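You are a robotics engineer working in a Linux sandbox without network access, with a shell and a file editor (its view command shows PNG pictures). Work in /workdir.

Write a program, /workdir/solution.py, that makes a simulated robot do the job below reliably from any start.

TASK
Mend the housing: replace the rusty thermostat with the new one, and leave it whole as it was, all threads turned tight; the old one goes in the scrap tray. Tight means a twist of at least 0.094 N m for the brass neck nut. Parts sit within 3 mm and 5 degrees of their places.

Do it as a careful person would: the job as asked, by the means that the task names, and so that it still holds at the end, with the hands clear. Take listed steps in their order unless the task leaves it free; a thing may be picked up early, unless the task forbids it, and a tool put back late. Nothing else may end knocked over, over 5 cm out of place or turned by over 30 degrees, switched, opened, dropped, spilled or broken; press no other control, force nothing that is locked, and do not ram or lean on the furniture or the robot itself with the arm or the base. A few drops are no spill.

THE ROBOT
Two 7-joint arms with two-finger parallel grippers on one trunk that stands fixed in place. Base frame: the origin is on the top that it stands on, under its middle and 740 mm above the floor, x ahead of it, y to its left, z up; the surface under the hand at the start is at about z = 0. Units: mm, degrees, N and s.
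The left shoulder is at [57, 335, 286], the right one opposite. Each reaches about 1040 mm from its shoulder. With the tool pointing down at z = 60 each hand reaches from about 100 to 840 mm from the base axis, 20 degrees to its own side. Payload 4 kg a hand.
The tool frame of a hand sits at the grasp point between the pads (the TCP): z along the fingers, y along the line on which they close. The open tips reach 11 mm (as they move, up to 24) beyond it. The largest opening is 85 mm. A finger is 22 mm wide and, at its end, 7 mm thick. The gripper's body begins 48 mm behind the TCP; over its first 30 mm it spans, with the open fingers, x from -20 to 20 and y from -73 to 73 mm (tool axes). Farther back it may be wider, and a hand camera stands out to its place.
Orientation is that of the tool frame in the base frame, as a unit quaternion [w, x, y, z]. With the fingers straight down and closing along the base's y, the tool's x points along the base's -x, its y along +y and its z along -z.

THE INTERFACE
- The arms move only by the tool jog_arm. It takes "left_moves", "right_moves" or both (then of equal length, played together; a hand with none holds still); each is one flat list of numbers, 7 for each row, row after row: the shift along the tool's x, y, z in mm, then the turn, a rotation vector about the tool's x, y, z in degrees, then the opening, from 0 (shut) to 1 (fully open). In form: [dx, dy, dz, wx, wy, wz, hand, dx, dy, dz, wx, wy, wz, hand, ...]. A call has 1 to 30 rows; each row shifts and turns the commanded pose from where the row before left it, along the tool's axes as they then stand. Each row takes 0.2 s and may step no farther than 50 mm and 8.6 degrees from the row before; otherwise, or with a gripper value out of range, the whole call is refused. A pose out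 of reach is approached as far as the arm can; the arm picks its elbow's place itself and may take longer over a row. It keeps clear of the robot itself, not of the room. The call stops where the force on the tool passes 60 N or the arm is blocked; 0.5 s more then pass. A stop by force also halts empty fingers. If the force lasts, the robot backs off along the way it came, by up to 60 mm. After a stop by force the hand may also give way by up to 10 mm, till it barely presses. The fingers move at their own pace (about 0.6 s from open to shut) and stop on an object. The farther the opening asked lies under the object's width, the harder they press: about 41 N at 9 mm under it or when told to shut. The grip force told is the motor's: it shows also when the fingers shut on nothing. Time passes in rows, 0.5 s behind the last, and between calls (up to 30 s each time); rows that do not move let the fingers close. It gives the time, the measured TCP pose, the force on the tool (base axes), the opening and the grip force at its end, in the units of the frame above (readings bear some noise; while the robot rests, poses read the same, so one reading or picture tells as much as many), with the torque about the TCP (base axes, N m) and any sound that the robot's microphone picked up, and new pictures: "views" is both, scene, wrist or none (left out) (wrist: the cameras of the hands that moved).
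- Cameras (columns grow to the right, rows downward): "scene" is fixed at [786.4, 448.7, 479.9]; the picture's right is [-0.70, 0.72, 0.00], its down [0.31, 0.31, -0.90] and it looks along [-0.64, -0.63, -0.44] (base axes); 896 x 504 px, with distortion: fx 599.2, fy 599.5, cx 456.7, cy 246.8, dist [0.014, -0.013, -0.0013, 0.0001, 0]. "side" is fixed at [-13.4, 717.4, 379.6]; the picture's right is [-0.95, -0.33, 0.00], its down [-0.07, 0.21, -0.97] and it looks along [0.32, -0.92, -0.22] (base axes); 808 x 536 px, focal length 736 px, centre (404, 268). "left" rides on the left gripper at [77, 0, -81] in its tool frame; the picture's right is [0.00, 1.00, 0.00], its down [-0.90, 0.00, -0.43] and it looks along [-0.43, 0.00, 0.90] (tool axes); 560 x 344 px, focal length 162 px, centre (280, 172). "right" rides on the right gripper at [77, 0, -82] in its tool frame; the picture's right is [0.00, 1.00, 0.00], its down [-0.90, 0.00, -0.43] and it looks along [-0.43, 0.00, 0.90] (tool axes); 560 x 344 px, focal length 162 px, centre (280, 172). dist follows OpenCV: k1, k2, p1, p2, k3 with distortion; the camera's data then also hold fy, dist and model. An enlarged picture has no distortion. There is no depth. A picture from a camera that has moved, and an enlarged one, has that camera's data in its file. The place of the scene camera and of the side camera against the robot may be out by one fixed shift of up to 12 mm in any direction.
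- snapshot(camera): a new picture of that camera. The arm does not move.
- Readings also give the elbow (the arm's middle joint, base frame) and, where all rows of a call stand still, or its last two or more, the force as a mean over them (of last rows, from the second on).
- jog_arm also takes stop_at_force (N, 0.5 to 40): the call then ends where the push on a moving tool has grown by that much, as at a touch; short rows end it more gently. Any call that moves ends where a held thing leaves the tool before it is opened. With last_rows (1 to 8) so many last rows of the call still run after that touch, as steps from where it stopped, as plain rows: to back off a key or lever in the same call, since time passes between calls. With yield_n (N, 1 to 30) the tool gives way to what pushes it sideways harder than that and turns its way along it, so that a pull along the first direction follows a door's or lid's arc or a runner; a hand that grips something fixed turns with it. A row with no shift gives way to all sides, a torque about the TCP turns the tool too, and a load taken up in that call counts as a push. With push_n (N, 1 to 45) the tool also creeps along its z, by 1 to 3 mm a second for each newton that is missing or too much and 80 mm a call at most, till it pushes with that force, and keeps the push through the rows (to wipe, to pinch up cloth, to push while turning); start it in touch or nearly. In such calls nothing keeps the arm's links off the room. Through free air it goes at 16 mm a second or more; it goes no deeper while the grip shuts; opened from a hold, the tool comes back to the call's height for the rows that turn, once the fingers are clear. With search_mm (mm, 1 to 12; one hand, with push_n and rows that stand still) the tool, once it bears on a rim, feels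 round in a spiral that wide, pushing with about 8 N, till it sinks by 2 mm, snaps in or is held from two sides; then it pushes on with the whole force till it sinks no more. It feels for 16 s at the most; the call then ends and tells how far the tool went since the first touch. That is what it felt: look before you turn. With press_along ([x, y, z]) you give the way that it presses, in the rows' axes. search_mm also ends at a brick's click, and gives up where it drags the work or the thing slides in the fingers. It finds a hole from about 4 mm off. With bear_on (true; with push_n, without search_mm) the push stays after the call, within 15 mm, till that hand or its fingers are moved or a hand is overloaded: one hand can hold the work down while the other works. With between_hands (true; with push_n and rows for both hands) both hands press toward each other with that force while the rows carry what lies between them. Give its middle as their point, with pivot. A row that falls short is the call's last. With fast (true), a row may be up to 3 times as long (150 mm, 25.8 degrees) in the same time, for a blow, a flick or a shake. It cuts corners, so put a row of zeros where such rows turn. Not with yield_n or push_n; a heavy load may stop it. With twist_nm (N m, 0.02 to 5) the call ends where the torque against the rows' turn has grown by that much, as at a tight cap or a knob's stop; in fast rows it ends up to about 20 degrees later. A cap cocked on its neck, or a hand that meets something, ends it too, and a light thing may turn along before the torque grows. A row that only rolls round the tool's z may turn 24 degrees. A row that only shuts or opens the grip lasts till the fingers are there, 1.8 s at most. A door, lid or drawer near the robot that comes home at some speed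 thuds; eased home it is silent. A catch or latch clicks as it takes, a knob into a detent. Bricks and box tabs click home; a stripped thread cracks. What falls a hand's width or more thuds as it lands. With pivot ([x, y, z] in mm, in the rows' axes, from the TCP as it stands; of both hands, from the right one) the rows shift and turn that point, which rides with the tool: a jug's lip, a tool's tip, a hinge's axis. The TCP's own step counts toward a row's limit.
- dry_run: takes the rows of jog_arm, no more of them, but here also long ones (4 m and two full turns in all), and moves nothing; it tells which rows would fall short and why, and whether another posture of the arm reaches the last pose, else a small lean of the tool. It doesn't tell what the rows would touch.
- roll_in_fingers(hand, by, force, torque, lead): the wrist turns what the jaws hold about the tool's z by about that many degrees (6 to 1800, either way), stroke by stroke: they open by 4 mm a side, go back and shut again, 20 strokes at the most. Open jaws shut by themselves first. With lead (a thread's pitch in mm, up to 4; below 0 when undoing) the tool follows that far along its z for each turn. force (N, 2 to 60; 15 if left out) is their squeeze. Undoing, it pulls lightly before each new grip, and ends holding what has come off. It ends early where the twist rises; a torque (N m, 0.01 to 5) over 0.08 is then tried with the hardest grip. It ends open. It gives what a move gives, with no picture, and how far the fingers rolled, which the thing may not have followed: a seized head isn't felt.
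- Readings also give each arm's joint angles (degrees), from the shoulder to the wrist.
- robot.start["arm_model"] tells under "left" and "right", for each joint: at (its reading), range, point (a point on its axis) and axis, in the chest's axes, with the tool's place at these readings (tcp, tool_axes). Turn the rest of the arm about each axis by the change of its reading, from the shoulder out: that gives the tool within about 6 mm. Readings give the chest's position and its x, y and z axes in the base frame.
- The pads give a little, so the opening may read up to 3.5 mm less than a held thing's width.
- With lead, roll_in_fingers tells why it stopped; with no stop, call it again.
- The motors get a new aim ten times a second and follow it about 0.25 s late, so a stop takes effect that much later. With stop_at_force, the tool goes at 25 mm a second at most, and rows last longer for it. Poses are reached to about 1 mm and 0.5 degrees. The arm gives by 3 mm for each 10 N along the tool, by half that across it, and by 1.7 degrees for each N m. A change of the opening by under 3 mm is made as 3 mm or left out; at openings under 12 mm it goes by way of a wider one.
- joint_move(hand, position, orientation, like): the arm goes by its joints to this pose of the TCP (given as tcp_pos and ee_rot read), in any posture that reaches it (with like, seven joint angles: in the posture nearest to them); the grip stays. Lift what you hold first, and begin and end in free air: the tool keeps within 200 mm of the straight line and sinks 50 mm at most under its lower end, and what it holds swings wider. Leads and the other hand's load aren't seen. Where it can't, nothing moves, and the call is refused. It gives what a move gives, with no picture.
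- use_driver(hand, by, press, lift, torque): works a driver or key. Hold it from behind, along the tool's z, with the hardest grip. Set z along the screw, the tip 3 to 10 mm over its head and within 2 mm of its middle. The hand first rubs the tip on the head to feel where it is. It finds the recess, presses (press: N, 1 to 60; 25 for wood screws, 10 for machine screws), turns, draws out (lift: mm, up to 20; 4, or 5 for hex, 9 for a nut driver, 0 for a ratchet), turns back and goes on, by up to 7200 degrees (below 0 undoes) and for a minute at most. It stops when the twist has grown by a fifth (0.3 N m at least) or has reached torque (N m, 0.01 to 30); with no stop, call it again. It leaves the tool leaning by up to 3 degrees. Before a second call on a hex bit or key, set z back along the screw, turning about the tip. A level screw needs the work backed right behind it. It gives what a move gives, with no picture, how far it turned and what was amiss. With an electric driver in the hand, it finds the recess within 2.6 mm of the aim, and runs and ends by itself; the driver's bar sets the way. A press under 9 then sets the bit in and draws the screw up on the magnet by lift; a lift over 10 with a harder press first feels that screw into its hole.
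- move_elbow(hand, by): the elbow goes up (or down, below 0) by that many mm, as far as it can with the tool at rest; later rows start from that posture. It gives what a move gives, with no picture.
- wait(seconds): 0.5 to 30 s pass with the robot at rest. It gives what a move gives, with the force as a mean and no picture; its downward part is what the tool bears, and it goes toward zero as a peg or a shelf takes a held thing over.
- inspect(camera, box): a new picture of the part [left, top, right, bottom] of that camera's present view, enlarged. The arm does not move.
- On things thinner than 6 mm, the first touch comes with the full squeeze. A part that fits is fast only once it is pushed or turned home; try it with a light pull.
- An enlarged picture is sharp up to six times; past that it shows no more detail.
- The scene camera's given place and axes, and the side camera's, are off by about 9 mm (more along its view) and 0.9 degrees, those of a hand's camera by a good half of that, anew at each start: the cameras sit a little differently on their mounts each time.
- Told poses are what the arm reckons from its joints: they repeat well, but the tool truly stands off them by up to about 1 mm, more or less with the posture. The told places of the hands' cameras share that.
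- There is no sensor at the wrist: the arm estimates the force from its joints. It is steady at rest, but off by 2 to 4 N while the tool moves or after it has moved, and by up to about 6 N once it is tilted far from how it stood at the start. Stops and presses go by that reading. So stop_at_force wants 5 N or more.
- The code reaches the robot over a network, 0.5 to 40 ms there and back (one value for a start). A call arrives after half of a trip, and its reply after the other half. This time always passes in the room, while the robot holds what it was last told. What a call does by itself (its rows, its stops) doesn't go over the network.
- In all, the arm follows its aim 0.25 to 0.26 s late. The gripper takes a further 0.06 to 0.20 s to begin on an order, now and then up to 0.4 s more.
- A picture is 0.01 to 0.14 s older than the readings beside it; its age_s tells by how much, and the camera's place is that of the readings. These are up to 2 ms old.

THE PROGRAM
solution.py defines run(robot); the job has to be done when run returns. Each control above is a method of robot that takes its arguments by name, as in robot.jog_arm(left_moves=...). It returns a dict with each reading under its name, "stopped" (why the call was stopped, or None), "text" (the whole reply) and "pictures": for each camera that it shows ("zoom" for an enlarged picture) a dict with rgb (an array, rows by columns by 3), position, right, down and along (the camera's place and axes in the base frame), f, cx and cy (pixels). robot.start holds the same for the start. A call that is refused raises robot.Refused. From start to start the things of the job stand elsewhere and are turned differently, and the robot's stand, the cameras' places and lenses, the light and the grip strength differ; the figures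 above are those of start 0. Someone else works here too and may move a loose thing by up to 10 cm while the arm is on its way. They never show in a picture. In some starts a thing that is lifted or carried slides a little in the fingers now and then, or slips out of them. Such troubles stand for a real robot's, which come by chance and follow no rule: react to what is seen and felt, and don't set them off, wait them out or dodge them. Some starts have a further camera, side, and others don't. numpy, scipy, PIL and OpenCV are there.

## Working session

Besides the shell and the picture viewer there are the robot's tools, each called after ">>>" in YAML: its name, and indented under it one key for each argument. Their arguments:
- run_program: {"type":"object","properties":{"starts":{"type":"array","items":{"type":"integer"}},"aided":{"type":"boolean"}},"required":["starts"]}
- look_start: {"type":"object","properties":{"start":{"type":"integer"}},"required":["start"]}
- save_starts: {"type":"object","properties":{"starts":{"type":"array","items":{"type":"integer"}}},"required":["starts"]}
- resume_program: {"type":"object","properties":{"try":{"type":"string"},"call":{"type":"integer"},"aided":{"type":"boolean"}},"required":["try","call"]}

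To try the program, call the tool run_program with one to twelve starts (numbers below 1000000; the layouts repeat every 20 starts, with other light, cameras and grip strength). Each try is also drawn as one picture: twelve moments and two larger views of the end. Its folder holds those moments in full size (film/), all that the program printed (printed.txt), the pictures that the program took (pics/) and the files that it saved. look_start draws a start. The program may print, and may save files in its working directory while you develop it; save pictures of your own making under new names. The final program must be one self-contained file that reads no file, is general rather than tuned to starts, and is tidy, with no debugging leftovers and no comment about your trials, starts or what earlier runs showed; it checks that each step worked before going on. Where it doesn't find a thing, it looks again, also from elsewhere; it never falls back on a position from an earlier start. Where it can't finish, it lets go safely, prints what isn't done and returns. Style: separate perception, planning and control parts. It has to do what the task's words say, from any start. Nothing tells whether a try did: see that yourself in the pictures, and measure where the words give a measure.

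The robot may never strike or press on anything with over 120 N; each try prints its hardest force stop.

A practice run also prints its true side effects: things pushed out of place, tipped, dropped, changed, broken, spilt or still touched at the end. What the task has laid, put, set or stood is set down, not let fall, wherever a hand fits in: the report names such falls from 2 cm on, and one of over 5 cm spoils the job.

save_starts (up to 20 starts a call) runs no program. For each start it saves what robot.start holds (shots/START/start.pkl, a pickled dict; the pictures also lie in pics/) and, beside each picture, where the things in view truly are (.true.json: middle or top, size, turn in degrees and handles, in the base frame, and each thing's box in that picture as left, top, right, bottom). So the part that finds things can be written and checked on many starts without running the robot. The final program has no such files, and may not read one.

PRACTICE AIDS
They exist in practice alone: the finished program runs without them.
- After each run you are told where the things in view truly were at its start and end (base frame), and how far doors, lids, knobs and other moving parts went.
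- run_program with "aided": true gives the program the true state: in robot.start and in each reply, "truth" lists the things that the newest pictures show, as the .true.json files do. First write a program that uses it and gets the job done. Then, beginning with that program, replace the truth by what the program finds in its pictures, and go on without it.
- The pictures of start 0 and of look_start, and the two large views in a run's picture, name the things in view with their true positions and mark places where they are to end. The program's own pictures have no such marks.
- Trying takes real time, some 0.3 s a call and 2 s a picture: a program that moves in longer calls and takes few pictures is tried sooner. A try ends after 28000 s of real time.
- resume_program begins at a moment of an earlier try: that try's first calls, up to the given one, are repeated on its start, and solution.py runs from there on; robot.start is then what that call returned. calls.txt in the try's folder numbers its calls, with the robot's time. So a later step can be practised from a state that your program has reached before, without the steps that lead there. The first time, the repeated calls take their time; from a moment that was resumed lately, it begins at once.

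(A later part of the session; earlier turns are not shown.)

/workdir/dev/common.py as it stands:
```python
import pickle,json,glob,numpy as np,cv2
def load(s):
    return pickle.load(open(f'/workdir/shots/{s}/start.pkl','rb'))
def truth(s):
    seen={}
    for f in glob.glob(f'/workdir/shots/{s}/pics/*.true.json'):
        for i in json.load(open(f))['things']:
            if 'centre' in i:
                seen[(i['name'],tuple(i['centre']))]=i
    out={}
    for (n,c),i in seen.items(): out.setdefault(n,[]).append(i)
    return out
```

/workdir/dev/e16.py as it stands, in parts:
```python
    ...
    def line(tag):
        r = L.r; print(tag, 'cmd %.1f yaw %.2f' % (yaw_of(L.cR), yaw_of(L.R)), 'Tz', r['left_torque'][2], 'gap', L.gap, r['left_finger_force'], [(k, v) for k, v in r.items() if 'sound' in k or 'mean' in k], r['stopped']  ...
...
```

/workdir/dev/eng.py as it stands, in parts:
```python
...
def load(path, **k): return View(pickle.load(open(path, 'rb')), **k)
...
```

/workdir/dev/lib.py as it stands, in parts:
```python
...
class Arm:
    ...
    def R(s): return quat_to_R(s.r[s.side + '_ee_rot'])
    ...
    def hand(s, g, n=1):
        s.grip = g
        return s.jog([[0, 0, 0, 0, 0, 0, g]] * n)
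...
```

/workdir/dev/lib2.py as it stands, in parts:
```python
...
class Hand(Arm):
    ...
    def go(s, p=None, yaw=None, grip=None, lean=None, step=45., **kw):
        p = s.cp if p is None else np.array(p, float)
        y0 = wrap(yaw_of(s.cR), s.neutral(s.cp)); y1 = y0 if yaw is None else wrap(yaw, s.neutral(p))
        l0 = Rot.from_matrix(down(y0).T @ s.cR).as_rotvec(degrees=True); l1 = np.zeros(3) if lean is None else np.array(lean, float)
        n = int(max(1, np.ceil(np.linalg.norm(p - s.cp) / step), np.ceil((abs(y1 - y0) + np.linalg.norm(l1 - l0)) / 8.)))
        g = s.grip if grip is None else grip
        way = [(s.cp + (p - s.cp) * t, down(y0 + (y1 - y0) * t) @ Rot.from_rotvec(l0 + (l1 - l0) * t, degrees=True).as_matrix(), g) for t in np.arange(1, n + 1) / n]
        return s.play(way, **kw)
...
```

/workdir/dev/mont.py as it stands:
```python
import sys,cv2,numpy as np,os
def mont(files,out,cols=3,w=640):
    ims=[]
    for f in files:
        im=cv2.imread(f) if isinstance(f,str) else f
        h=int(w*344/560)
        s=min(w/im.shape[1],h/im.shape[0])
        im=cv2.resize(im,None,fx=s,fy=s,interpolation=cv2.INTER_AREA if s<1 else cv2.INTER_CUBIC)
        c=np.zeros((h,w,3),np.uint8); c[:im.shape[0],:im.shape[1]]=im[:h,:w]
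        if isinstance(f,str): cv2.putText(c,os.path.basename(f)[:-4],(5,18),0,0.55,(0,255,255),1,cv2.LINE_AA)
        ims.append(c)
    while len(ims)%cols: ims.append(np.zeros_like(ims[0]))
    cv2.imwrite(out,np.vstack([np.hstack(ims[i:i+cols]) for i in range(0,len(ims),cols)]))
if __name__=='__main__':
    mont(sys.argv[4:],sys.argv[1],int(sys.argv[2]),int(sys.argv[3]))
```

```bash
cd /workdir; cat runs/017_start0/printed.txt | cut -c1-170
```

```text
grip cmd 98.0 yaw 98.44 Tz -0.06 gap 12.8 41.7 [] 
turn cmd 88.0 yaw 88.06 Tz -0.09 gap 12.8 40.6 [] 
turn cmd 78.0 yaw 78.23 Tz -0.03 gap 12.8 41.0 [] 
turn cmd 68.0 yaw 67.98 Tz -0.08 gap 12.8 40.5 [] 
turn cmd 58.0 yaw 58.31 Tz 0.01 gap 12.8 40.1 [] 
turn cmd 48.0 yaw 48.16 Tz -0.09 gap 12.8 41.2 [] 
turn cmd 38.0 yaw 38.03 Tz 0.01 gap 12.8 40.9 [] 
[([217.0, -35.0, 82.0], 8.0, 0)]
grip cmd 98.0 yaw 98.19 Tz -0.07 gap 12.8 40.7 [] 
turn cmd 88.0 yaw 88.22 Tz 0.1 gap 12.8 40.7 [] 
turn cmd 78.0 yaw 78.39 Tz -0.14 gap 12.8 41.0 [] 
turn cmd 68.0 yaw 68.24 Tz -0.06 gap 12.8 41.4 [] 
turn cmd 58.0 yaw 58.00 Tz 0.01 gap 12.8 41.3 [] 
turn cmd 48.0 yaw 48.01 Tz -0.02 gap 12.8 40.8 [] 
turn cmd 38.0 yaw 38.07 Tz -0.06 gap 12.8 40.3 [] 
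[([217.0, -35.0, 82.0], -52.0, 0)]
grip cmd 98.0 yaw 98.19 Tz 0.05 gap 12.8 41.0 [] 
[([217.0, -35.0, 82.0], -52.0, 0)]
turn cmd 95.0 yaw 95.27 Tz 0.04 gap 12.8 41.0 [] 
turn cmd 92.0 yaw 92.43 Tz 0.04 gap 12.8 40.6 [] 
   wait cmd 92.0 yaw 92.43 Tz 0.05 gap 12.8 41.3 [('left_mean force', [3.29, 2.63, 1.87]), ('right_mean force', [0.01, 0.86, -0.01])] 
[([217.0, -35.0, 82.0], -58.0, 0)]
turn cmd 89.0 yaw 89.35 Tz 0.09 gap 12.8 40.9 [] 
turn cmd 86.0 yaw 86.11 Tz -0.02 gap 12.8 41.1 [] 
   wait cmd 86.0 yaw 86.11 Tz -0.04 gap 12.8 40.5 [('left_mean force', [0.14, 1.55, 0.37]), ('right_mean force', [0.02, 0.88, -0.01])] 
[([217.0, -35.0, 82.0], -64.0, 0)]
turn cmd 83.0 yaw 83.19 Tz -0.16 gap 12.8 40.9 [] 
turn cmd 80.0 yaw 80.18 Tz -0.07 gap 12.8 40.5 [] 
   wait cmd 80.0 yaw 80.18 Tz -0.09 gap 12.8 40.6 [('left_mean force', [-0.33, 1.65, 1.89]), ('right_mean force', [0.01, 0.87, -0.02])] 
[([217.0, -35.0, 82.0], -70.0, 0)]
turn cmd 77.0 yaw 77.50 Tz -0.01 gap 12.8 41.1 [] 
turn cmd 74.0 yaw 74.63 Tz 0.08 gap 12.8 40.6 [] 
   wait cmd 74.0 yaw 74.47 Tz 0.07 gap 12.8 41.3 [('left_mean force', [-1.01, 0.71, 1.48]), ('right_mean force', [-0.03, 0.92, -0.03])] 
[([217.0, -35.0, 82.0], -75.0, 0)]
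turn cmd 71.0 yaw 71.61 Tz 0.12 gap 13.1 41.1 [] 
turn cmd 68.0 yaw 68.65 Tz 0.33 gap 13.1 40.5 [] 
   wait cmd 68.0 yaw 68.49 Tz 0.11 gap 13.1 40.8 [('left_mean force', [1.04, -0.16, 3.14]), ('right_mean force', [-0.01, 0.89, -0.02])] 
[([217.0, -35.0, 82.0], -80.0, 0)]
turn cmd 65.0 yaw 65.60 Tz 0.2 gap 13.1 40.4 [] 
turn cmd 62.0 yaw 62.93 Tz 0.25 gap 13.1 40.6 [] 
   wait cmd 62.0 yaw 62.67 Tz 0.13 gap 13.1 40.6 [('left_mean force', [-0.17, 0.57, 0.4]), ('right_mean force', [0.01, 0.85, -0.02])] 
[([217.0, -35.0, 81.0], -85.0, 0)]
turn cmd 59.0 yaw 59.84 Tz 0.31 gap 13.1 40.9 [] 
turn cmd 56.0 yaw 56.97 Tz 0.27 gap 13.4 40.5 [] 
   wait cmd 56.0 yaw 56.82 Tz 0.13 gap 13.4 40.7 [('left_mean force', [-0.53, 0.56, 3.06]), ('right_mean force', [0.0, 0.87, 0.02])] 
[([217.0, -35.0, 81.0], -89.0, 0)]
turn cmd 53.0 yaw 53.75 Tz 0.39 gap 13.4 41.0 [] 
turn cmd 50.0 yaw 50.82 Tz 0.5 gap 14.1 41.1 [] 
   wait cmd 50.0 yaw 50.57 Tz 0.4 gap 14.1 41.2 [('left_mean force', [-1.55, 1.95, 2.9]), ('right_mean force', [-0.01, 0.88, 0.07])] 
[([217.0, -35.0, 81.0], -91.0, 0)]
turn cmd 47.0 yaw 47.80 Tz 0.36 gap 14.1 40.6 [] 
turn cmd 44.0 yaw 44.77 Tz 0.45 gap 14.4 40.8 [] 
   wait cmd 44.0 yaw 44.67 Tz 0.36 gap 14.4 40.8 [('left_mean force', [-0.12, 2.47, 2.98]), ('right_mean force', [-0.02, 0.88, 0.04])] 
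[([217.0, -35.0, 81.0], -91.0, 0)]
turn cmd 41.0 yaw 41.84 Tz 0.31 gap 14.4 40.5 [] 
turn cmd 38.0 yaw 38.54 Tz 0.35 gap 14.7 41.3 [] 
   wait cmd 38.0 yaw 38.43 Tz 0.25 gap 14.7 40.7 [('left_mean force', [1.04, 1.22, 2.58]), ('right_mean force', [-0.04, 0.91, 0.02])] 
[([217.0, -35.0, 81.0], -92.0, 0)]
2.7, 40.7, 114.1, -30.3, 44.2, 105.1]
left_elbow: [46.1, 99.1, 637.2]
right_tcp_pos: [249.6, -559.9, 400.1]
right_ee_rot: [0.001, 0.382, 0.924, 0.002]
right_ft_force: [0.2, 0.8, -0.2]
right_mean force: [-0.04, 0.91, 0.02]
right_torque: [-0.03, 0.03, 0.0]
right_finger_gap: 85.1
right_finger_force: 0.0
right_joint angles: [-50.9, -2.2, 0.1, 91.6, -0.2, 90.7, -174.0]
right_elbow: [46.0, -320.9, 706.1]
chest position: [-0.2, 0.1, 285.7]
chest axes: [[1.0, 0.0, 0.0], [0.0, 1.0, 0.0], [0.0, 0.0, 1.0]]
```

```bash
cd /workdir
python3 - <<'EOF'
import pickle,numpy as np
for s in (0,6,9,17,22,35,53):
    out=[]
    for n in 'survey h4 n-1 fwide twide t0 t2'.split():
        d=pickle.load(open(f'/workdir/runs/011_start{s}/{n}.pkl','rb'))
        out.append([t['centre'][:2] for t in d['truth'] if 'new th' in t['name']])
    print(s,out)
d=pickle.load(open('/workdir/shots/0/start.pkl','rb'))
print(d.keys()); 
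for k in ('left','right'):
    m=d['arm_model'][k]; print(m if not isinstance(m,dict) else {a:(b if a!='joints' else [(j['at'],j['range']) for j in b]) for a,b in m.items()})
print({k:(v if k!='rgb' else v.shape) for k,v in d['pictures']['left'].items()})
print({k:(v if k!='rgb' else v.shape) for k,v in d['pictures']['right'].items()})
EOF
ls runs/017_start0/pics | head; cat runs/017_start0/pics/$(ls runs/017_start0/pics | grep json | head -1); du -sh runs; df -h . | tail -1
```

```text
0 [[[397.0, 87.0]], [[397.0, 87.0]], [[397.0, 87.0]], [[397.0, 87.0]], [[397.0, 87.0]], [[397.0, 87.0]], [[397.0, 87.0]]]
6 [[[415.0, 263.0]], [[415.0, 263.0]], [[415.0, 263.0]], [[415.0, 263.0]], [[415.0, 263.0]], [[415.0, 263.0]], [[415.0, 263.0]]]
9 [[[262.0, 58.0]], [[262.0, 58.0]], [[262.0, 58.0]], [[262.0, 58.0]], [[262.0, 58.0]], [[262.0, 58.0]], [[262.0, 58.0]]]
17 [[[408.0, 222.0]], [[408.0, 222.0]], [[408.0, 222.0]], [[408.0, 222.0]], [[408.0, 222.0]], [[408.0, 222.0]], [[408.0, 222.0]]]
22 [[[395.0, 79.0]], [[395.0, 79.0]], [[395.0, 79.0]], [[395.0, 79.0]], [[395.0, 79.0]], [[395.0, 79.0]], [[395.0, 79.0]]]
35 [[[436.0, 287.0]], [[436.0, 287.0]], [[436.0, 287.0]], [[436.0, 287.0]], [[436.0, 287.0]], [[436.0, 287.0]], [[436.0, 287.0]]]
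53 [[[346.0, 51.0]], [[346.0, 51.0]], [[346.0, 51.0]], [[346.0, 51.0]], [[346.0, 51.0]], [[346.0, 51.0]], [[346.0, 51.0]]]
dict_keys(['stopped', 'text', 't', 'left_tcp_pos', 'left_ee_rot', 'left_ft_force', 'left_torque', 'left_finger_gap', 'left_finger_force', 'left_joint angles', 'left_elbow', 'right_tcp_pos', 'right_ee_rot', 'right_ft_force', 'right_torque', 'right_finger_gap', 'right_finger_force', 'right_joint angles', 'right_elbow', 'chest position', 'chest axes', 'pictures', 'arm_model'])
{'at': [-33.32, 23.72, -79.24, 83.46, 23.13, 91.42, 135.79], 'range': [[-175.0, 175.0], [-126.0, 126.0], [-175.0, 175.0], [2.0, 145.0], [-175.0, 175.0], [-117.0, 117.0], [-175.0, 175.0]], 'point': [[60.0, 330.0, -128.3], [57.0, 334.5, 0.0], [124.3, 386.3, 192.6], [190.9, 428.7, 387.8], [336.0, 279.2, 396.5], [411.8, 205.3, 399.6], [411.9, 204.2, 232.2]], 'axis': [[0.0, 0.0, -1.0], [-0.5494, 0.8356, 0.0], [0.3362, 0.221, 0.9155], [0.649, 0.6501, -0.3953], [0.7163, -0.6971, 0.0297], [0.6975, 0.7166, -0.0028], [0.0015, -0.0054, -1.0]], 'slides': [False, False, False, False, False, False, False], 'tcp': [412.1, 203.5, 90.1], 'tool_axes': [[-1.0, 0.0004, -0.0015], [0.0004, 1.0, -0.0054], [0.0015, -0.0054, -1.0]]}
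{'at': [10.15, 4.92, -24.88, 86.88, 2.07, 88.69, 144.98], 'range': [[-175.0, 175.0], [-126.0, 126.0], [-175.0, 175.0], [2.0, 145.0], [-175.0, 175.0], [-117.0, 117.0], [-175.0, 175.0]], 'point': [[60.0, -330.0, -128.3], [60.9, -335.3, 0.0], [79.8, -338.4, 209.6], [93.9, -330.0, 419.5], [261.0, -205.2, 414.8], [347.6, -144.4, 412.3], [347.4, -144.3, 244.9]], 'axis': [[0.0, 0.0, 1.0], [-0.1762, 0.9844, 0.0], [-0.0844, -0.0151, -0.9963], [-0.5725, 0.8191, 0.0361], [-0.8189, -0.5734, 0.0235], [-0.5736, 0.8192, 0.0], [0.0005, 0.0003, 1.0]], 'slides': [False, False, False, False, False, False, False], 'tcp': [347.4, -144.3, 102.8], 'tool_axes': [[-1.0, 0.0003, 0.0005], [0.0003, 1.0, -0.0003], [-0.0005, -0.0003, -1.0]]}
{'position': array([334.8, 204.7, 457.6]), 'right': array([-0.0014,  1.    , -0.0061]), 'down': array([0.9024, 0.004 , 0.4309]), 'along': array([ 0.4309, -0.0049, -0.9023]), 'f': 162.4, 'cx': 280.0, 'cy': 172.0, 'age_s': 0.027, 'rgb': (344, 560, 3)}
{'position': array([ 270.5, -143.6,  470.6]), 'right': array([-1.3e-03,  1.0e+00, -6.0e-04]), 'down': array([0.9033, 0.0014, 0.4289]), 'along': array([ 0.4289, -0.    , -0.9033]), 'f': 162.4, 'cx': 280.0, 'cy': 172.0, 'age_s': 0.024, 'rgb': (344, 560, 3)}
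315_left.json
315_left.png
324_left.json
324_left.png
333_left.json
333_left.png
335_left.json
335_left.png
339_left.json
339_left.png
{"position": [155.5, -80.8, 184.5], "right": [-0.6172, 0.7868, -0.0012], "down": [0.7117, 0.559, 0.4255], "along": [0.3354, 0.2619, -0.9049], "f": 162.4, "cx": 280.0, "cy": 172.0, "age_s": 0.014}444M	runs
/dev/vda        252G  2.0G   80G   3% /
```

```bash
mkdir -p /workdir/src; cd /workdir; cat > src/a_geometry.py <<'EOF'
"""Mend the water housing: swap the rusty thermostat for the new one.

Millimetres, degrees and newtons throughout.  The parts are: geometry, what is
known about the things, perception, planning, control, and the job itself.
"""
import itertools

import cv2
import numpy as np
from scipy.spatial.transform import Rotation

# ---------------------------------------------------------------- geometry


def rotation(vector):
    return Rotation.from_rotvec(np.array(vector, float), degrees=True).as_matrix()


def wrap(angle, middle=0.0, period=360.0):
    """The equivalent of an angle that lies nearest to middle."""
    return (angle - middle + period / 2) % period - period / 2 + middle


def bearing(vector):
    return float(np.degrees(np.arctan2(vector[1], vector[0])))


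def length(vector):
    return float(np.linalg.norm(vector))


class Pose:
    """A place and an orientation; @ chains poses and carries points."""

    def __init__(self, p=(0, 0, 0), R=np.eye(3)):
        self.p, self.R = np.array(p, float), np.array(R, float)

    @classmethod
    def level(cls, p, yaw=0.0):
        return cls(p, rotation([0, 0, yaw]))

    @classmethod
    def turn(cls, vector):
        return cls(R=rotation(vector))

    def __matmul__(self, other):
        if isinstance(other, Pose):
            return Pose(self.p + self.R @ other.p, self.R @ other.R)
        return self.p + np.asarray(other, float) @ self.R.T

    def inverse(self):
        return Pose(-self.p @ self.R, self.R.T)

    def nudged(self, step):
        """Shifted along and turned about its own axes."""
        return self @ Pose(step[:3], rotation(step[3:]))

    def step_to(self, other):
        """The step that nudges this pose into the other."""
        rest = self.inverse() @ other
        return np.r_[rest.p, Rotation.from_matrix(rest.R).as_rotvec(degrees=True)]

    def moved(self, shift):
        return Pose(self.p + shift, self.R)

    def raised(self, rise):
        return self.moved([0, 0, rise])

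    @property
    def yaw(self):
        """Heading, read off the y axis, so that a tool pointing down has one too."""
        return wrap(bearing(self.R[:, 1]) - 90)

    @property
    def tilt(self):
        return float(np.degrees(np.arccos(np.clip(self.R[2, 2], -1, 1))))


def circle(radius, z, centre=(0, 0), count=32, start=0.0, sweep=360.0):
    angles = np.radians(start + sweep * (np.arange(count) + 0.5) / count)
    return np.c_[centre[0] + radius * np.cos(angles), centre[1] + radius * np.sin(angles),
                 np.full(count, float(z))]


def rectangle(half_x, half_y, z, centre=(0, 0)):
    return np.array([[centre[0] + sx * half_x, centre[1] + sy * half_y, z]
                     for sx, sy in ((-1, -1), (1, -1), (1, 1), (-1, 1))], float)


def box(xs, ys, zs):
    return np.array(list(itertools.product(xs, ys, zs)), float)
EOF
cat > dev/eng2.py <<'EOF'
exec(open('/workdir/src/a_geometry.py').read())
import pickle
np.set_printoptions(precision=2, suppress=True, linewidth=220)
CAMERA = Pose([77, 0, -81.8], rotation([0, -25.46, 0]) @ rotation([0, 0, 90]))
print(CAMERA.R.T) if __name__ == '__main__' else None
EOF
python3 dev/eng2.py; cat dev/c1.py | head -50
```

```text
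[[ 0.    1.    0.  ]
 [-0.9   0.   -0.43]
 [-0.43  0.    0.9 ]]
import sys; sys.path.insert(0, '/workdir/dev')
from eng import *; from mont import mont
from common import truth
np.set_printoptions(precision=2, suppress=True, linewidth=200)
for use_tcp in (False, True):
  for s in (0, 6, 9, 17, 22, 35, 53):
    V = [load(f'/workdir/runs/011_start{s}/h{i}.pkl', use_tcp=use_tcp) for i in range(5)]
    t = truth(s % 20)['water housing'][0]; O = np.array([*t['centre'][:2], 0.]); hy = t['yaw']
    def model(x):
        c = place(rect(-100, 100, -70, 70, 22 + x[9], 12, 30), rz(hy + x[8]), O + [x[6], x[7], 0])
        return [(v.mount(x[:6]), c, 'blue') for v in V]
    x, q, rms, _ = fit(model, np.zeros(10), [5, 5, 5, 1, 1, 1, 3, 3, 1, 5], [20, 12, 6, 3, 2, 2])
    print(s, x, round(q, 2), round(rms, 2))
    if s == 0 and not use_tcp:
        m = model(x)
        ims = [v.rectify(O + [x[6], x[7], z], hy, (110, 75), .2)[..., ::-1] for v, z in ((V[0], 22 + x[9]), (V[1], 75), (V[3], 75))]
        mont([draw(V[0], m)] + ims, '/workdir/dev/m.png', 2, 900)
```

```bash
cd /workdir; cat > src/c_engine.py <<'EOF'
# ---------------------------------------------------------------- perception


class View:
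    """A picture from a hand's camera, with the pose that it was taken from."""

    def __init__(self, picture, tool, mount, gap):
        self.rgb = cv2.GaussianBlur(picture["rgb"].astype(np.float32), (0, 0), 0.7)
        self.log = np.log(self.rgb + 8)
        self.f = picture["f"]
        self.centre = np.array([picture["cx"], picture["cy"]]) - 0.5
        self.tool, self.camera = tool, tool @ mount
        clear = np.ones(self.rgb.shape[:2], np.uint8)
        for solid in finger_solids(gap):
            corners = np.round(self.pixels(mount.inverse() @ solid)).astype(np.int32)
            cv2.fillConvexPoly(clear, cv2.convexHull(corners), 0)
        self.clear = clear

    def pixels(self, points):
        """Where points that are given in the camera's frame show."""
        return self.centre + self.f * points[..., :2] / np.maximum(points[..., 2:], 1.0)

    def project(self, points):
        return self.pixels(self.camera.inverse() @ points)

    def rays(self, pixels):
        flat = (np.asarray(pixels, float) - self.centre) / self.f
        return np.concatenate([flat, np.ones_like(flat[..., :1])], -1) @ self.camera.R.T

    def on_level(self, pixels, z):
        rays = self.rays(pixels)
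        return self.camera.p + rays * (z - self.camera.p[2]) / np.minimum(rays[..., 2:], -0.05)

    @staticmethod
    def read(image, pixels, smooth=cv2.INTER_LINEAR):
        pixels = pixels.astype(np.float32)
        return cv2.remap(image, pixels[..., 0], pixels[..., 1], smooth)

    def shows(self, pixels):
        """Which pixels lie in the picture and are not covered by the fingers."""
        size = np.array(self.clear.shape[::-1])
        within = ((pixels > 4) & (pixels < size - 5)).all(-1)
        return within & (self.read(self.clear, pixels, cv2.INTER_NEAREST) > 0)


class Trace:
    """The edges that a thing in a given pose should show in one view."""

    def __init__(self, thing, pose, view):
        self.view = view
        eye = pose.inverse() @ view.camera.p
        parts = [(*edge.sample(eye), edge.cue) for edge in thing.edges]
        self.points = np.vstack([points for points, _, _ in parts])
        self.cues = np.vstack([np.tile(cue, (len(points), 1)) for points, _, cue in parts])
        ahead = self.points + 0.1 * np.vstack([ways for _, ways, _ in parts])
        self.pixels = view.project(pose @ self.points)
        along = view.project(pose @ ahead) - self.pixels
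        along /= np.linalg.norm(along, axis=1, keepdims=True) + 1e-9
        self.outward = np.c_[-along[:, 1], along[:, 0]]
        self.scale = view.f / max((view.camera.inverse() @ pose.p)[2], 30.0)
        self.visible = view.shows(self.pixels[None])[0]

    def contrast(self, change, axis):
        """How far a change of log colour across each edge point is the expected one."""
        cues = np.expand_dims(self.cues, axis)
        either = np.linalg.norm(change, axis=-1) / np.sqrt(3)
        return np.where(cues.any(-1), np.maximum((change * cues).sum(-1), 0), either)

    def agreement(self, pose, shifts, grain, blurred):
        """A rough score for each of many shifts of the pose."""
        view = self.view
        pixels = view.project((pose @ self.points)[None] + shifts[:, None])
        across = self.outward * max(0.7 * grain * self.scale, 1.0)
        change = view.read(blurred, pixels - across) - view.read(blurred, pixels + across)
        found = self.contrast(change, 0)
        shown = view.shows(pixels - across) & view.shows(pixels + across)
        return (shown * found / (found + 0.2)).sum(1) / np.maximum(shown.sum(1), 0.4 * len(self.points))

    def seek(self, reach):
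        """For each edge point, how far outward the nearest fitting edge lies, and a weight."""
        reach = max(reach * self.scale, 2.0)
        offsets = np.arange(-np.ceil(reach) - 2, np.ceil(reach) + 2.1, 0.5)
        pixels = self.pixels[:, None] + self.outward[:, None] * offsets[:, None]
        colour = self.view.read(self.view.rgb, pixels)
        slope = np.linalg.norm(colour[:, 2:] - colour[:, :-2], axis=-1)
        before, here, after = slope[:, 1:-3], slope[:, 2:-2], slope[:, 3:-1]
        log = np.log(colour + 8)
        found = self.contrast(log[:, :-6] - log[:, 6:], 1)
        shown = self.view.shows(pixels)
        found *= (here >= before) & (here >= after) & (here > 2.0) & shown[:, :-6] & shown[:, 6:]
        offsets = offsets[3:-3]
        rows = np.arange(len(found))
        best = np.argmax(found / (found + 0.15) * (1 - 0.5 * (offsets / (reach + 1)) ** 2), axis=1)
        a, b, c = before[rows, best], here[rows, best], after[rows, best]
        exact = offsets[best] + np.clip(0.25 * (a - c) / np.minimum(a - 2 * b + c, -1e-6), -0.3, 0.3)
        return exact, self.visible * np.clip(found[rows, best] / 0.08 - 0.3, 0, 1)


def fit(thing, pose, views, spread, reaches):
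    """Draws a pose onto the thing's edges; spread says how far each freedom may go.

    Returns the pose, and the share of its visible edges that the pictures bear out.
    """
    spread = np.maximum(np.array(spread, float), 1e-4)
    start, x = pose, np.zeros(6)
    for reach in reaches:
        misses, weights, slopes = [], [], []
        for view in views:
            trace = Trace(thing, pose, view)
            found, weight = trace.seek(reach)
            shifted = [view.project(start.nudged(x + 0.01 * unit) @ trace.points) for unit in np.eye(6)]
            slopes.append(((shifted - trace.pixels) * trace.outward).sum(-1).T / 0.01 / trace.scale)
            misses.append(found / trace.scale)
            weights.append(weight)
        miss, weight, slope = np.concatenate(misses), np.concatenate(weights), np.vstack(slopes)
        step, fine = np.zeros(6), max(0.6 / trace.scale, 0.15, reach / 8)
        for width in np.geomspace(max(reach / 1.5, fine), fine, 8):
            trust = weight / (1 + ((miss - slope @ step) / width) ** 2) ** 2 / (3 * width) ** 2
            step = np.linalg.solve(slope.T @ (slope * trust[:, None]) + np.diag(spread ** -2),
                                   slope.T @ (trust * miss) - x / spread ** 2)
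        x = x + step
        pose = start.nudged(x)
    return pose, support(thing, pose, views)


def support(thing, pose, views):
    hits = shown = whole = 0
    for view in views:
        trace = Trace(thing, pose, view)
        near = max(0.35, 1.0 / trace.scale)
        found, weight = trace.seek(near)
        hits += (weight * np.exp(-(found / trace.scale / near) ** 4)).sum()
        shown += trace.visible.sum()
        whole += len(found)
    return hits / max(shown, 0.35 * whole, 1)


def match(thing, guesses, shifts, grain, views, spread, tries=5):
    """Tries each guess at each shift, fits the likeliest and returns the best fit."""
    blurred, ranked = {}, []
    for guess in guesses:
        scores = 0
        for view in views:
            trace = Trace(thing, guess, view)
            if view not in blurred:
                blurred[view] = cv2.GaussianBlur(view.log, (0, 0), max(0.35 * grain * trace.scale, 0.5))
            scores = scores + trace.agreement(guess, shifts, grain, blurred[view])
        ranked.append((scores.max(), guess.moved(shifts[scores.argmax()])))
    ranked.sort(key=lambda entry: -entry[0])
    reaches = [1.5 * grain, grain, 0.7, 0.5, 0.4]
    return max((fit(thing, pose, views, spread, reaches) for _, pose in ranked[:tries]),
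               key=lambda result: result[1])


def calibrate(sightings):
    """The camera's mount, from views of the housing and its pose fitted in each alone."""
    marks = np.vstack([rectangle(70, 50, PLATE_TOP), [[0, 0, PLATE_TOP]]])
    first = sightings[0][1]
    first = Pose.level([*first.p[:2], 0], first.yaw)
    spread = np.array([6, 6, 8, 1, 1, 1, 50, 50, 10.0])

    def misses(x):
        mount, housing = CAMERA.nudged(x[:6]), first.nudged([x[6], x[7], 0, 0, 0, x[8]])
        result = [0.5 * x / spread]
        for view, pose in sightings:
            seen = view.camera.inverse() @ pose @ marks
            due = (view.tool @ mount).inverse() @ housing @ marks
            result.append((due[:, :2] - seen[:, :2] * due[:, 2:] / seen[:, 2:]).ravel())
        return np.concatenate(result)

    x = np.zeros(9)
    for _ in range(5):
        miss = misses(x)
        slope = np.array([misses(x + 0.01 * unit) - miss for unit in np.eye(9)]).T / 0.01
        x -= np.linalg.lstsq(slope, miss, rcond=None)[0]
    error = np.sqrt(np.mean(misses(x)[9:] ** 2))
    return CAMERA.nudged(x[:6]), first.nudged([x[6], x[7], 0, 0, 0, x[8]]), error
EOF
cat > src/b_things.py <<'EOF'
# ---------------------------------------------------------------- the things

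# Colour cues: weights on log red, green and blue that give more inside an edge than outside.
ANY = (0, 0, 0)
LIGHT = (1 / 3, 1 / 3, 1 / 3)
DARK = (-1 / 3, -1 / 3, -1 / 3)
BLUE = (-0.5, 0, 0.5)
RED = (0.6, -0.6, 0)
BRASS = (0, 0.6, -0.6)

CAMERA = Pose([77, 0, -81.8], rotation([0, -25.46, 0]) @ rotation([0, 0, 90]))
PLATE_TOP = 22.0


def along(corners, count, closed=True):
    """Evenly spaced points of a polygon, and its direction at each."""
    corners = np.vstack([corners, corners[:1]]) if closed else np.asarray(corners, float)
    sides = np.diff(corners, axis=0)
    lengths = np.linalg.norm(sides, axis=1) + 1e-9
    ends = np.cumsum(lengths)
    at = (np.arange(count) + 0.5) / count * ends[-1]
    side = np.searchsorted(ends, at)
    ways = sides[side] / lengths[side, None]
    return corners[side + 1] - ways * (ends[side] - at)[:, None], ways


class Rim:
    """The edge of a face, anticlockwise seen from the side that it faces."""

    def __init__(self, corners, cue, count, facing=(0, 0, 1), closed=True):
        self.points, self.ways = along(corners, count, closed)
        self.cue, self.facing = cue, np.array(facing, float)

    def sample(self, eye):
        sight = eye - self.points
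        shown = sight @ self.facing > 0.15 * np.linalg.norm(sight, axis=1)
        return self.points[shown], self.ways[shown]


class Outline:
    """The outline of a convex solid, which depends on where it is seen from."""

    def __init__(self, corners, cue, count):
        self.corners, self.cue, self.count = np.vstack(corners), cue, count

    def sample(self, eye):
        sight = self.corners - eye
        ahead = sight.mean(0) / length(sight.mean(0))
        side = np.cross(ahead, np.eye(3)[np.argmin(abs(ahead))])
        side /= length(side)
        flat = sight @ np.c_[side, np.cross(side, ahead)] / np.maximum(sight @ ahead, 1.0)[:, None]
        order = cv2.convexHull(1000 * flat.astype(np.float32), returnPoints=False)[:, 0]
        return along(self.corners[order], self.count)


def rounded(half_x, half_y, radius, z):
    return np.vstack([circle(radius, z, corner[:2], 6, 180 + 90 * i, 90)
                      for i, corner in enumerate(rectangle(half_x - radius, half_y - radius, z))])


def tip_reach(gap):
    """How far the finger tips stand beyond the grasp point."""
    return 24.5 - 13.5 * (gap / 85) ** 2


def finger_solids(gap):
    """Boxes in the tool's frame that cover what the hand's own camera sees of the hand."""
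    tip, half = tip_reach(gap), gap / 2
    solids = [box((-21, 21), (-73, 73), (-78, -46))]
    for side in (-1, 1):
        solids.append(box((-11.5, 11.5), (side * (half - 0.2), side * (half + 8.5)), (tip - 40, tip + 0.8)))
        solids.append(box((-14, 14), (side * (half + 4), side * (half + 17)), (tip - 45, tip - 7)))
        solids.append(np.vstack([box((-20, 20), (side * half, side * (half + 28)), [tip - 36]),
                                 box((-20, 20), (side * 5, side * 75), [-60])]))
    return solids


class Thing:
    def __init__(self, edges): self.edges = edges
HOUSING = Thing([Outline([rounded(100, 70, 8, z) for z in (12, PLATE_TOP)], BLUE, 200),
                 Rim(rectangle(55.3, 7.3, 22.5, (0, -58)), LIGHT, 60)])
EOF
cat > dev/off.py <<'EOF'
import sys, pickle, glob
sys.path.insert(0, '/workdir/dev')
for f_ in sorted(glob.glob('/workdir/src/[a-f]_*.py')): exec(compile(open(f_).read(), f_, 'exec'))
from mont import mont
from common import truth
np.set_printoptions(precision=2, suppress=True, linewidth=220)
def load(path, mount=None):
    d = pickle.load(open(path, 'rb'))
    v = View(d, Pose(d['tcp'], d['R']), mount or CAMERA, d['gap']); v.raw = d['rgb']; v.truth = d.get('truth'); v.gap = d['gap']; v.name = path.split('/')[-1][:-4]
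    return v
def tr(view, name): return [t for t in view.truth if name in t['name'] and 'centre' in t]
def draw(view, items=(), up=2, text=''):
    im = view.raw[..., ::-1].copy(); im[view.clear == 0] = im[view.clear == 0] * 0.8 + [40, 0, 40]
    im = cv2.resize(im, None, fx=up, fy=up, interpolation=cv2.INTER_CUBIC)
    for thing, pose in items:
        t = Trace(thing, pose, view); near = max(.35, 1 / t.scale); f, w = t.seek(near)
        for u, vis, a, b in zip((t.pixels + .5) * up - .5, t.visible, f, w):
            if np.abs(u).max() < 1e4 and vis: cv2.circle(im, tuple(np.round(u * 16).astype(int)), 24, (0, 255, 0) if b > .5 and abs(a) < near * t.scale else (0, 0, 255), -1, cv2.LINE_AA, 4)
    cv2.putText(im, view.name + ' ' + text, (5, 28), 0, 0.9, (0, 255, 255), 2, cv2.LINE_AA)
    return im
def rectify(view, pose, half, res):
    hx, hy = (half, half) if np.isscalar(half) else half
    X, Y = np.meshgrid(np.arange(-hx, hx + 1e-6, res), -np.arange(-hy, hy + 1e-6, res))
    return view.read(view.raw, view.project(pose @ np.stack([X, Y, 0 * X], -1)))[..., ::-1]
def show(p): return f'{p.p} yaw {p.yaw:.2f} tilt {p.tilt:.2f}'
EOF
cat > dev/t1.py <<'EOF'
exec(open('/workdir/dev/off.py').read())
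import time
ims = []
for s in (0, 6, 9, 17, 22, 35, 53):
    t = truth(s % 20)['water housing'][0]; P = Pose.level([*t['centre'][:2], 0.], t['yaw'])
    S = []; t0 = time.time()
    for n in 'h0 h1 h2 h3 h4 n1 survey twide'.split():
        v = load(f'/workdir/runs/011_start{s}/{n}.pkl')
        if n == 'n1': continue
        p, q = fit(HOUSING, P, [v], [10, 10, 10, 1, 1, 2], [20, 12, 6, 3, 1.5, 1, .7])
        if q > .5: S.append((v, p))
        print('%.2f' % q, end=' ')
        if s == 22: ims.append(draw(v, [(HOUSING, p)]))
    m, h, e = calibrate(S)
    print(s, m.p - CAMERA.p, CAMERA.step_to(m)[3:], P.step_to(h)[[0, 1, 5]], '%.2f' % e, '%.1fs' % (time.time() - t0))
mont(ims[:4] + ims[5:], '/workdir/dev/m.png', 2, 950)
EOF
python3 dev/t1.py
```

```text
0.93 0.84 0.90 0.88 0.89 1.00 0.54 0 [1.35 4.42 2.9 ] [0.15 0.26 0.14] [-0.33 -1.82 -0.25] 1.10 0.2s
0.93 0.85 0.85 0.85 0.85 0.91 0.66 6 [ 7.24  1.56 -2.66] [-0.89  0.21  0.05] [-0.1  -0.1   0.02] 0.18 0.1s
0.79 0.93 0.86 0.91 0.85 0.80 0.63 9 [ 2.65 -3.69  1.61] [-0.45 -0.44 -0.23] [0.44 0.34 0.08] 0.21 0.1s
0.93 0.86 0.91 0.87 0.88 1.00 0.62 17 [ 3.83 -0.27 -2.04] [-0.25 -0.57 -0.04] [ 0.78  0.76 -0.08] 0.19 0.1s
0.93 0.84 0.90 0.89 0.89 0.95 0.69 22 [ 3.93  1.4  -7.75] [-0.59 -0.28 -0.03] [-0.01 -0.16 -0.07] 0.21 0.2s
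0.90 0.87 0.93 0.89 0.85 1.00 0.67 35 [-3.47  0.9  -3.25] [-0.22  0.01 -0.07] [ 1.1  -0.62 -0.16] 0.17 0.1s
0.89 0.85 0.89 0.86 0.88 1.00 0.70 53 [-4.81  2.94  8.28] [-0.34 -0.25 -0.61] [ 0.19 -0.1  -0.1 ] 0.19 0.1s
```

View /workdir/dev/m.png

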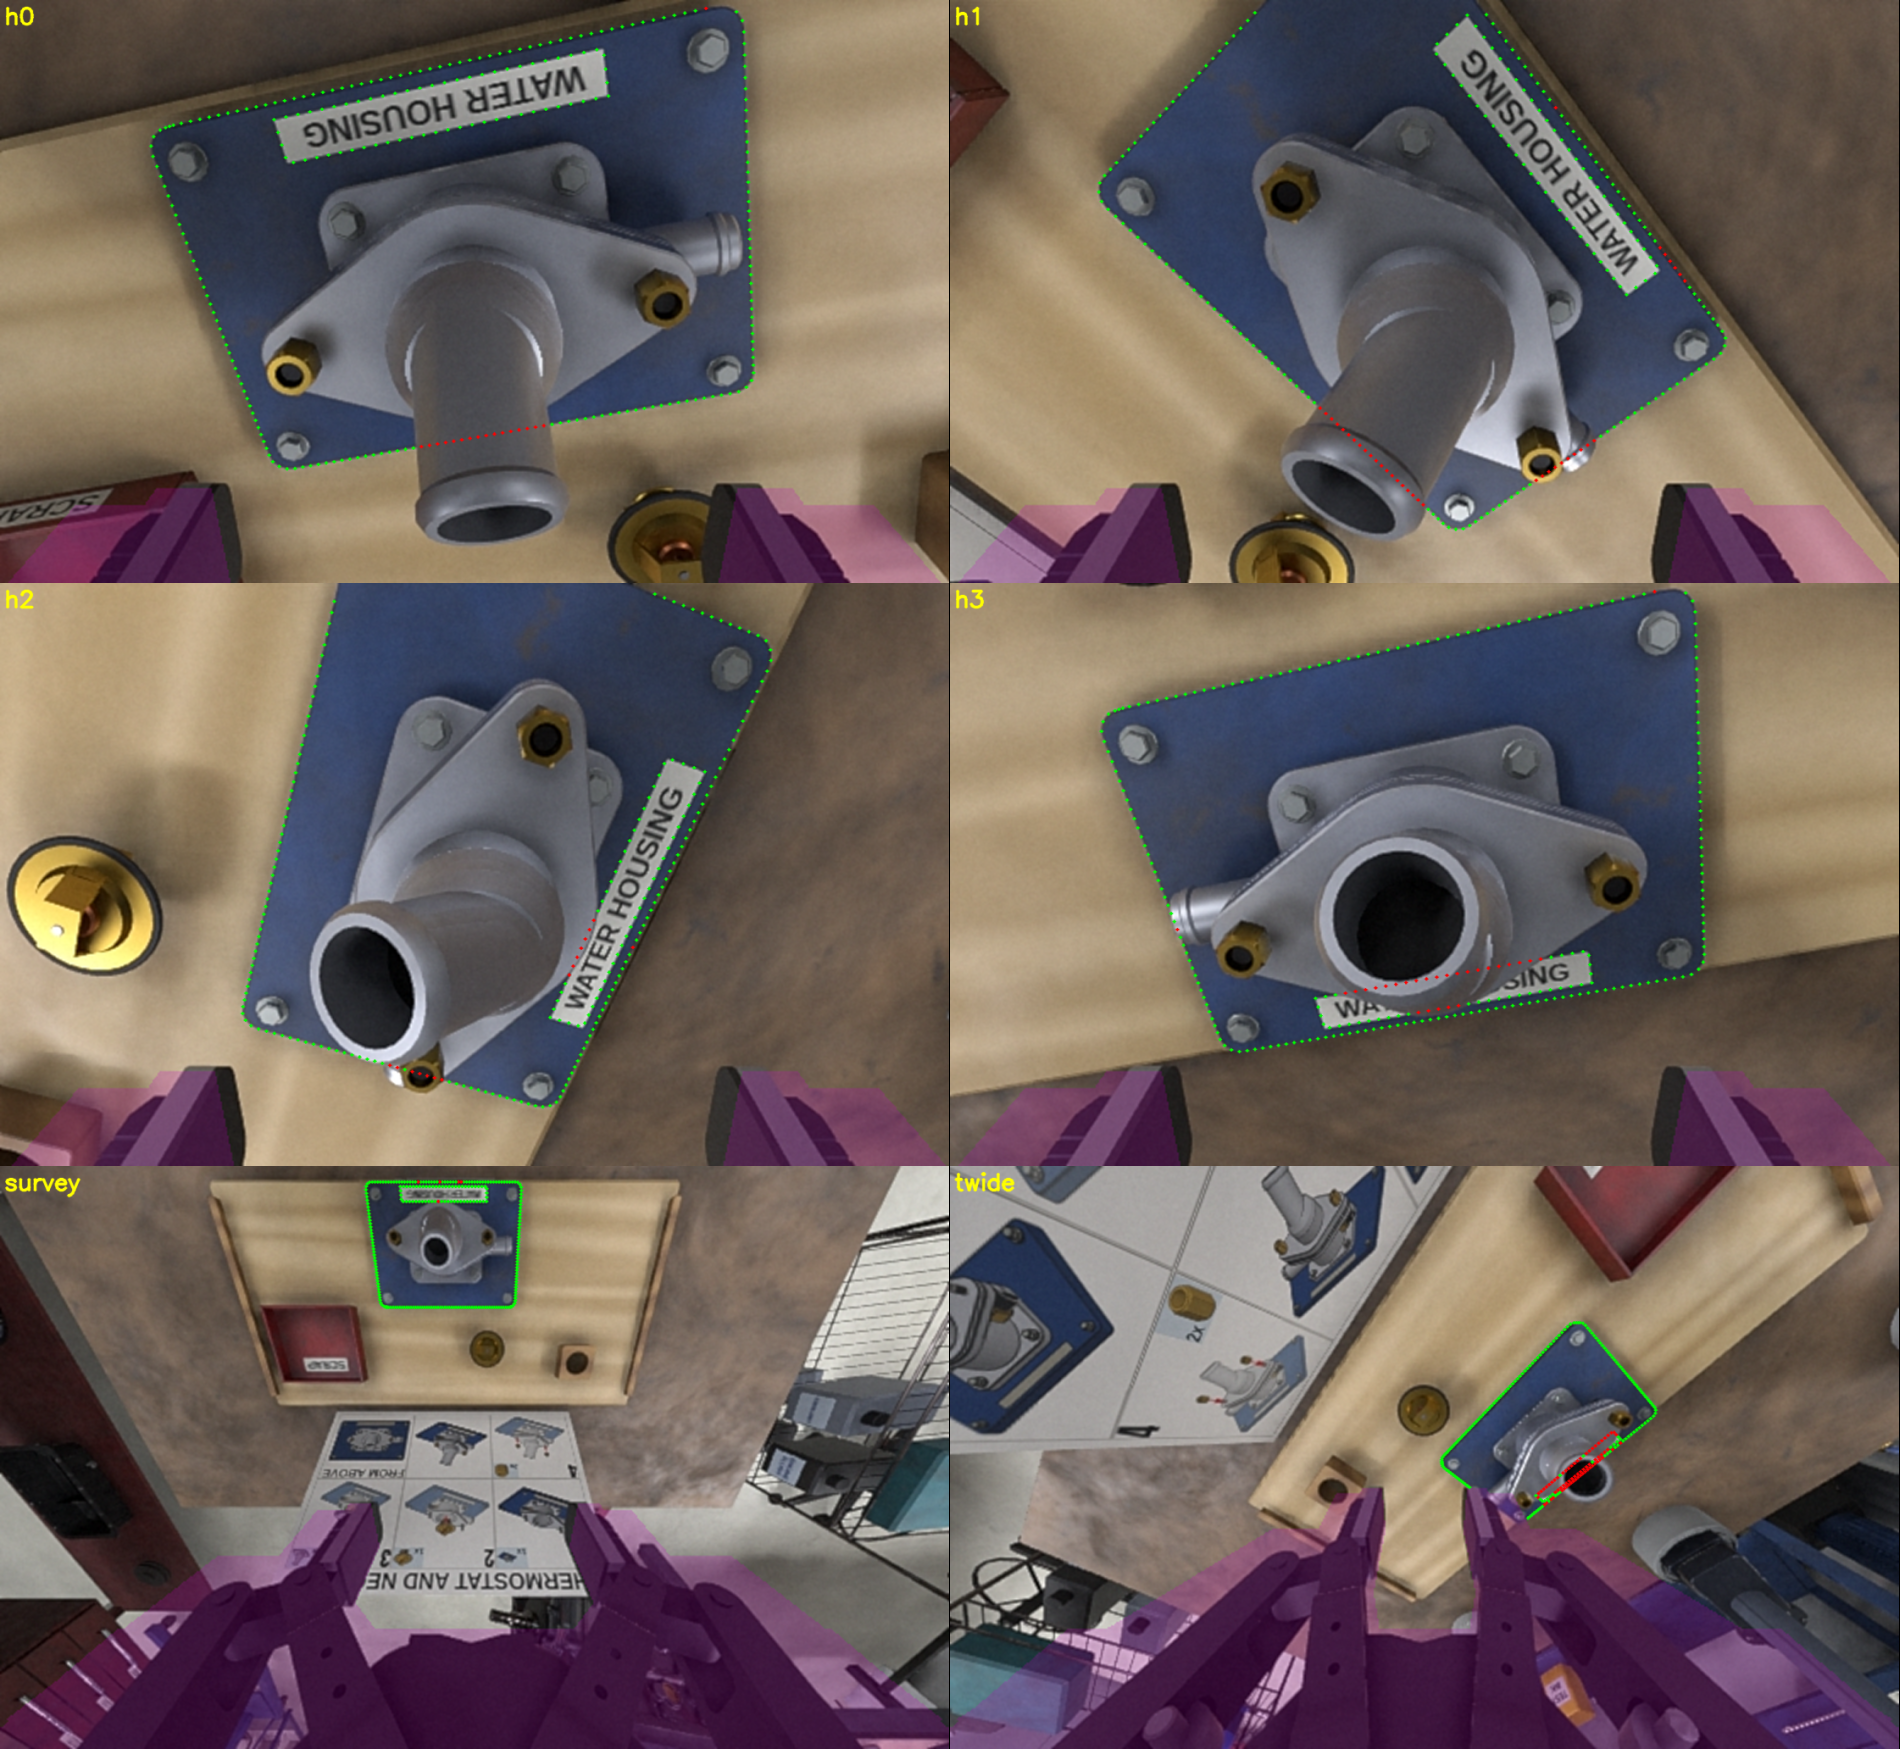

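```bash
cd /workdir; cat > dev/t2.py <<'EOF'
exec(open('/workdir/dev/off.py').read())
M = {}; ims = []
for s in (0, 6, 9, 17, 22, 35, 53):
    t = truth(s % 20)['water housing'][0]; P = Pose.level([*t['centre'][:2], 0.], t['yaw'])
    S = []
    for n in 'h0 h1 h2 h3 h4 survey twide'.split():
        v = load(f'/workdir/runs/011_start{s}/{n}.pkl')
        p, q = fit(HOUSING, P, [v], [10, 10, 10, 1, 1, 2], [20, 12, 6, 3, 1.5, 1, .7])
        if q > .6: S.append((v, p))
    m, h, e = calibrate(S); M[s] = (m.p, m.R, h.p, h.R)
    print(s, m.p - CAMERA.p, CAMERA.step_to(m)[3:], P.step_to(h)[[0, 1, 5]], '%.2f' % e)
    v = load(f'/workdir/runs/011_start{s}/f30.pkl', m); print(v.gap)
    face = v.tool @ Pose([11, 0, 5], [[0, 0, 1], [1, 0, 0], [0, 1, 0]])
    im = rectify(v, face, (32, 25), .1).copy(); im = np.clip(im * 1.6, 0, 255).astype(np.uint8)
    for y in range(-30, 31, 5): cv2.line(im, (320 + y * 10, 0), (320 + y * 10, 500), (0, 255, 0), 1)
    for z in range(-20, 31, 5): cv2.line(im, (0, 250 - (z - 5) * 10), (640, 250 - (z - 5) * 10), (0, 255, 0) if z else (0, 0, 255), 1)
    ims.append(im)
pickle.dump(M, open('/workdir/dev/mounts.pkl', 'wb'))
ims.append(ims[0] * 0); ims.append(ims[0] * 0)
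cv2.imwrite('/workdir/dev/m.png', np.vstack([np.hstack(ims[i:i + 3]) for i in (0, 3, 6)]))
EOF
python3 dev/t2.py
```

```text
0 [3.22 3.6  0.86] [-0.22  0.38  0.45] [-0.53 -1.29 -0.46] 0.22
25.9
6 [ 7.24  1.56 -2.66] [-0.89  0.21  0.05] [-0.1  -0.1   0.02] 0.18
25.5
9 [ 2.65 -3.69  1.61] [-0.45 -0.44 -0.23] [0.44 0.34 0.08] 0.21
25.6
17 [ 3.83 -0.27 -2.04] [-0.25 -0.57 -0.04] [ 0.78  0.76 -0.08] 0.19
25.7
22 [ 3.93  1.4  -7.75] [-0.59 -0.28 -0.03] [-0.01 -0.16 -0.07] 0.21
25.2
35 [-3.47  0.9  -3.25] [-0.22  0.01 -0.07] [ 1.1  -0.62 -0.16] 0.17
26.0
53 [-4.81  2.94  8.28] [-0.34 -0.25 -0.61] [ 0.19 -0.1  -0.1 ] 0.19
25.6
```

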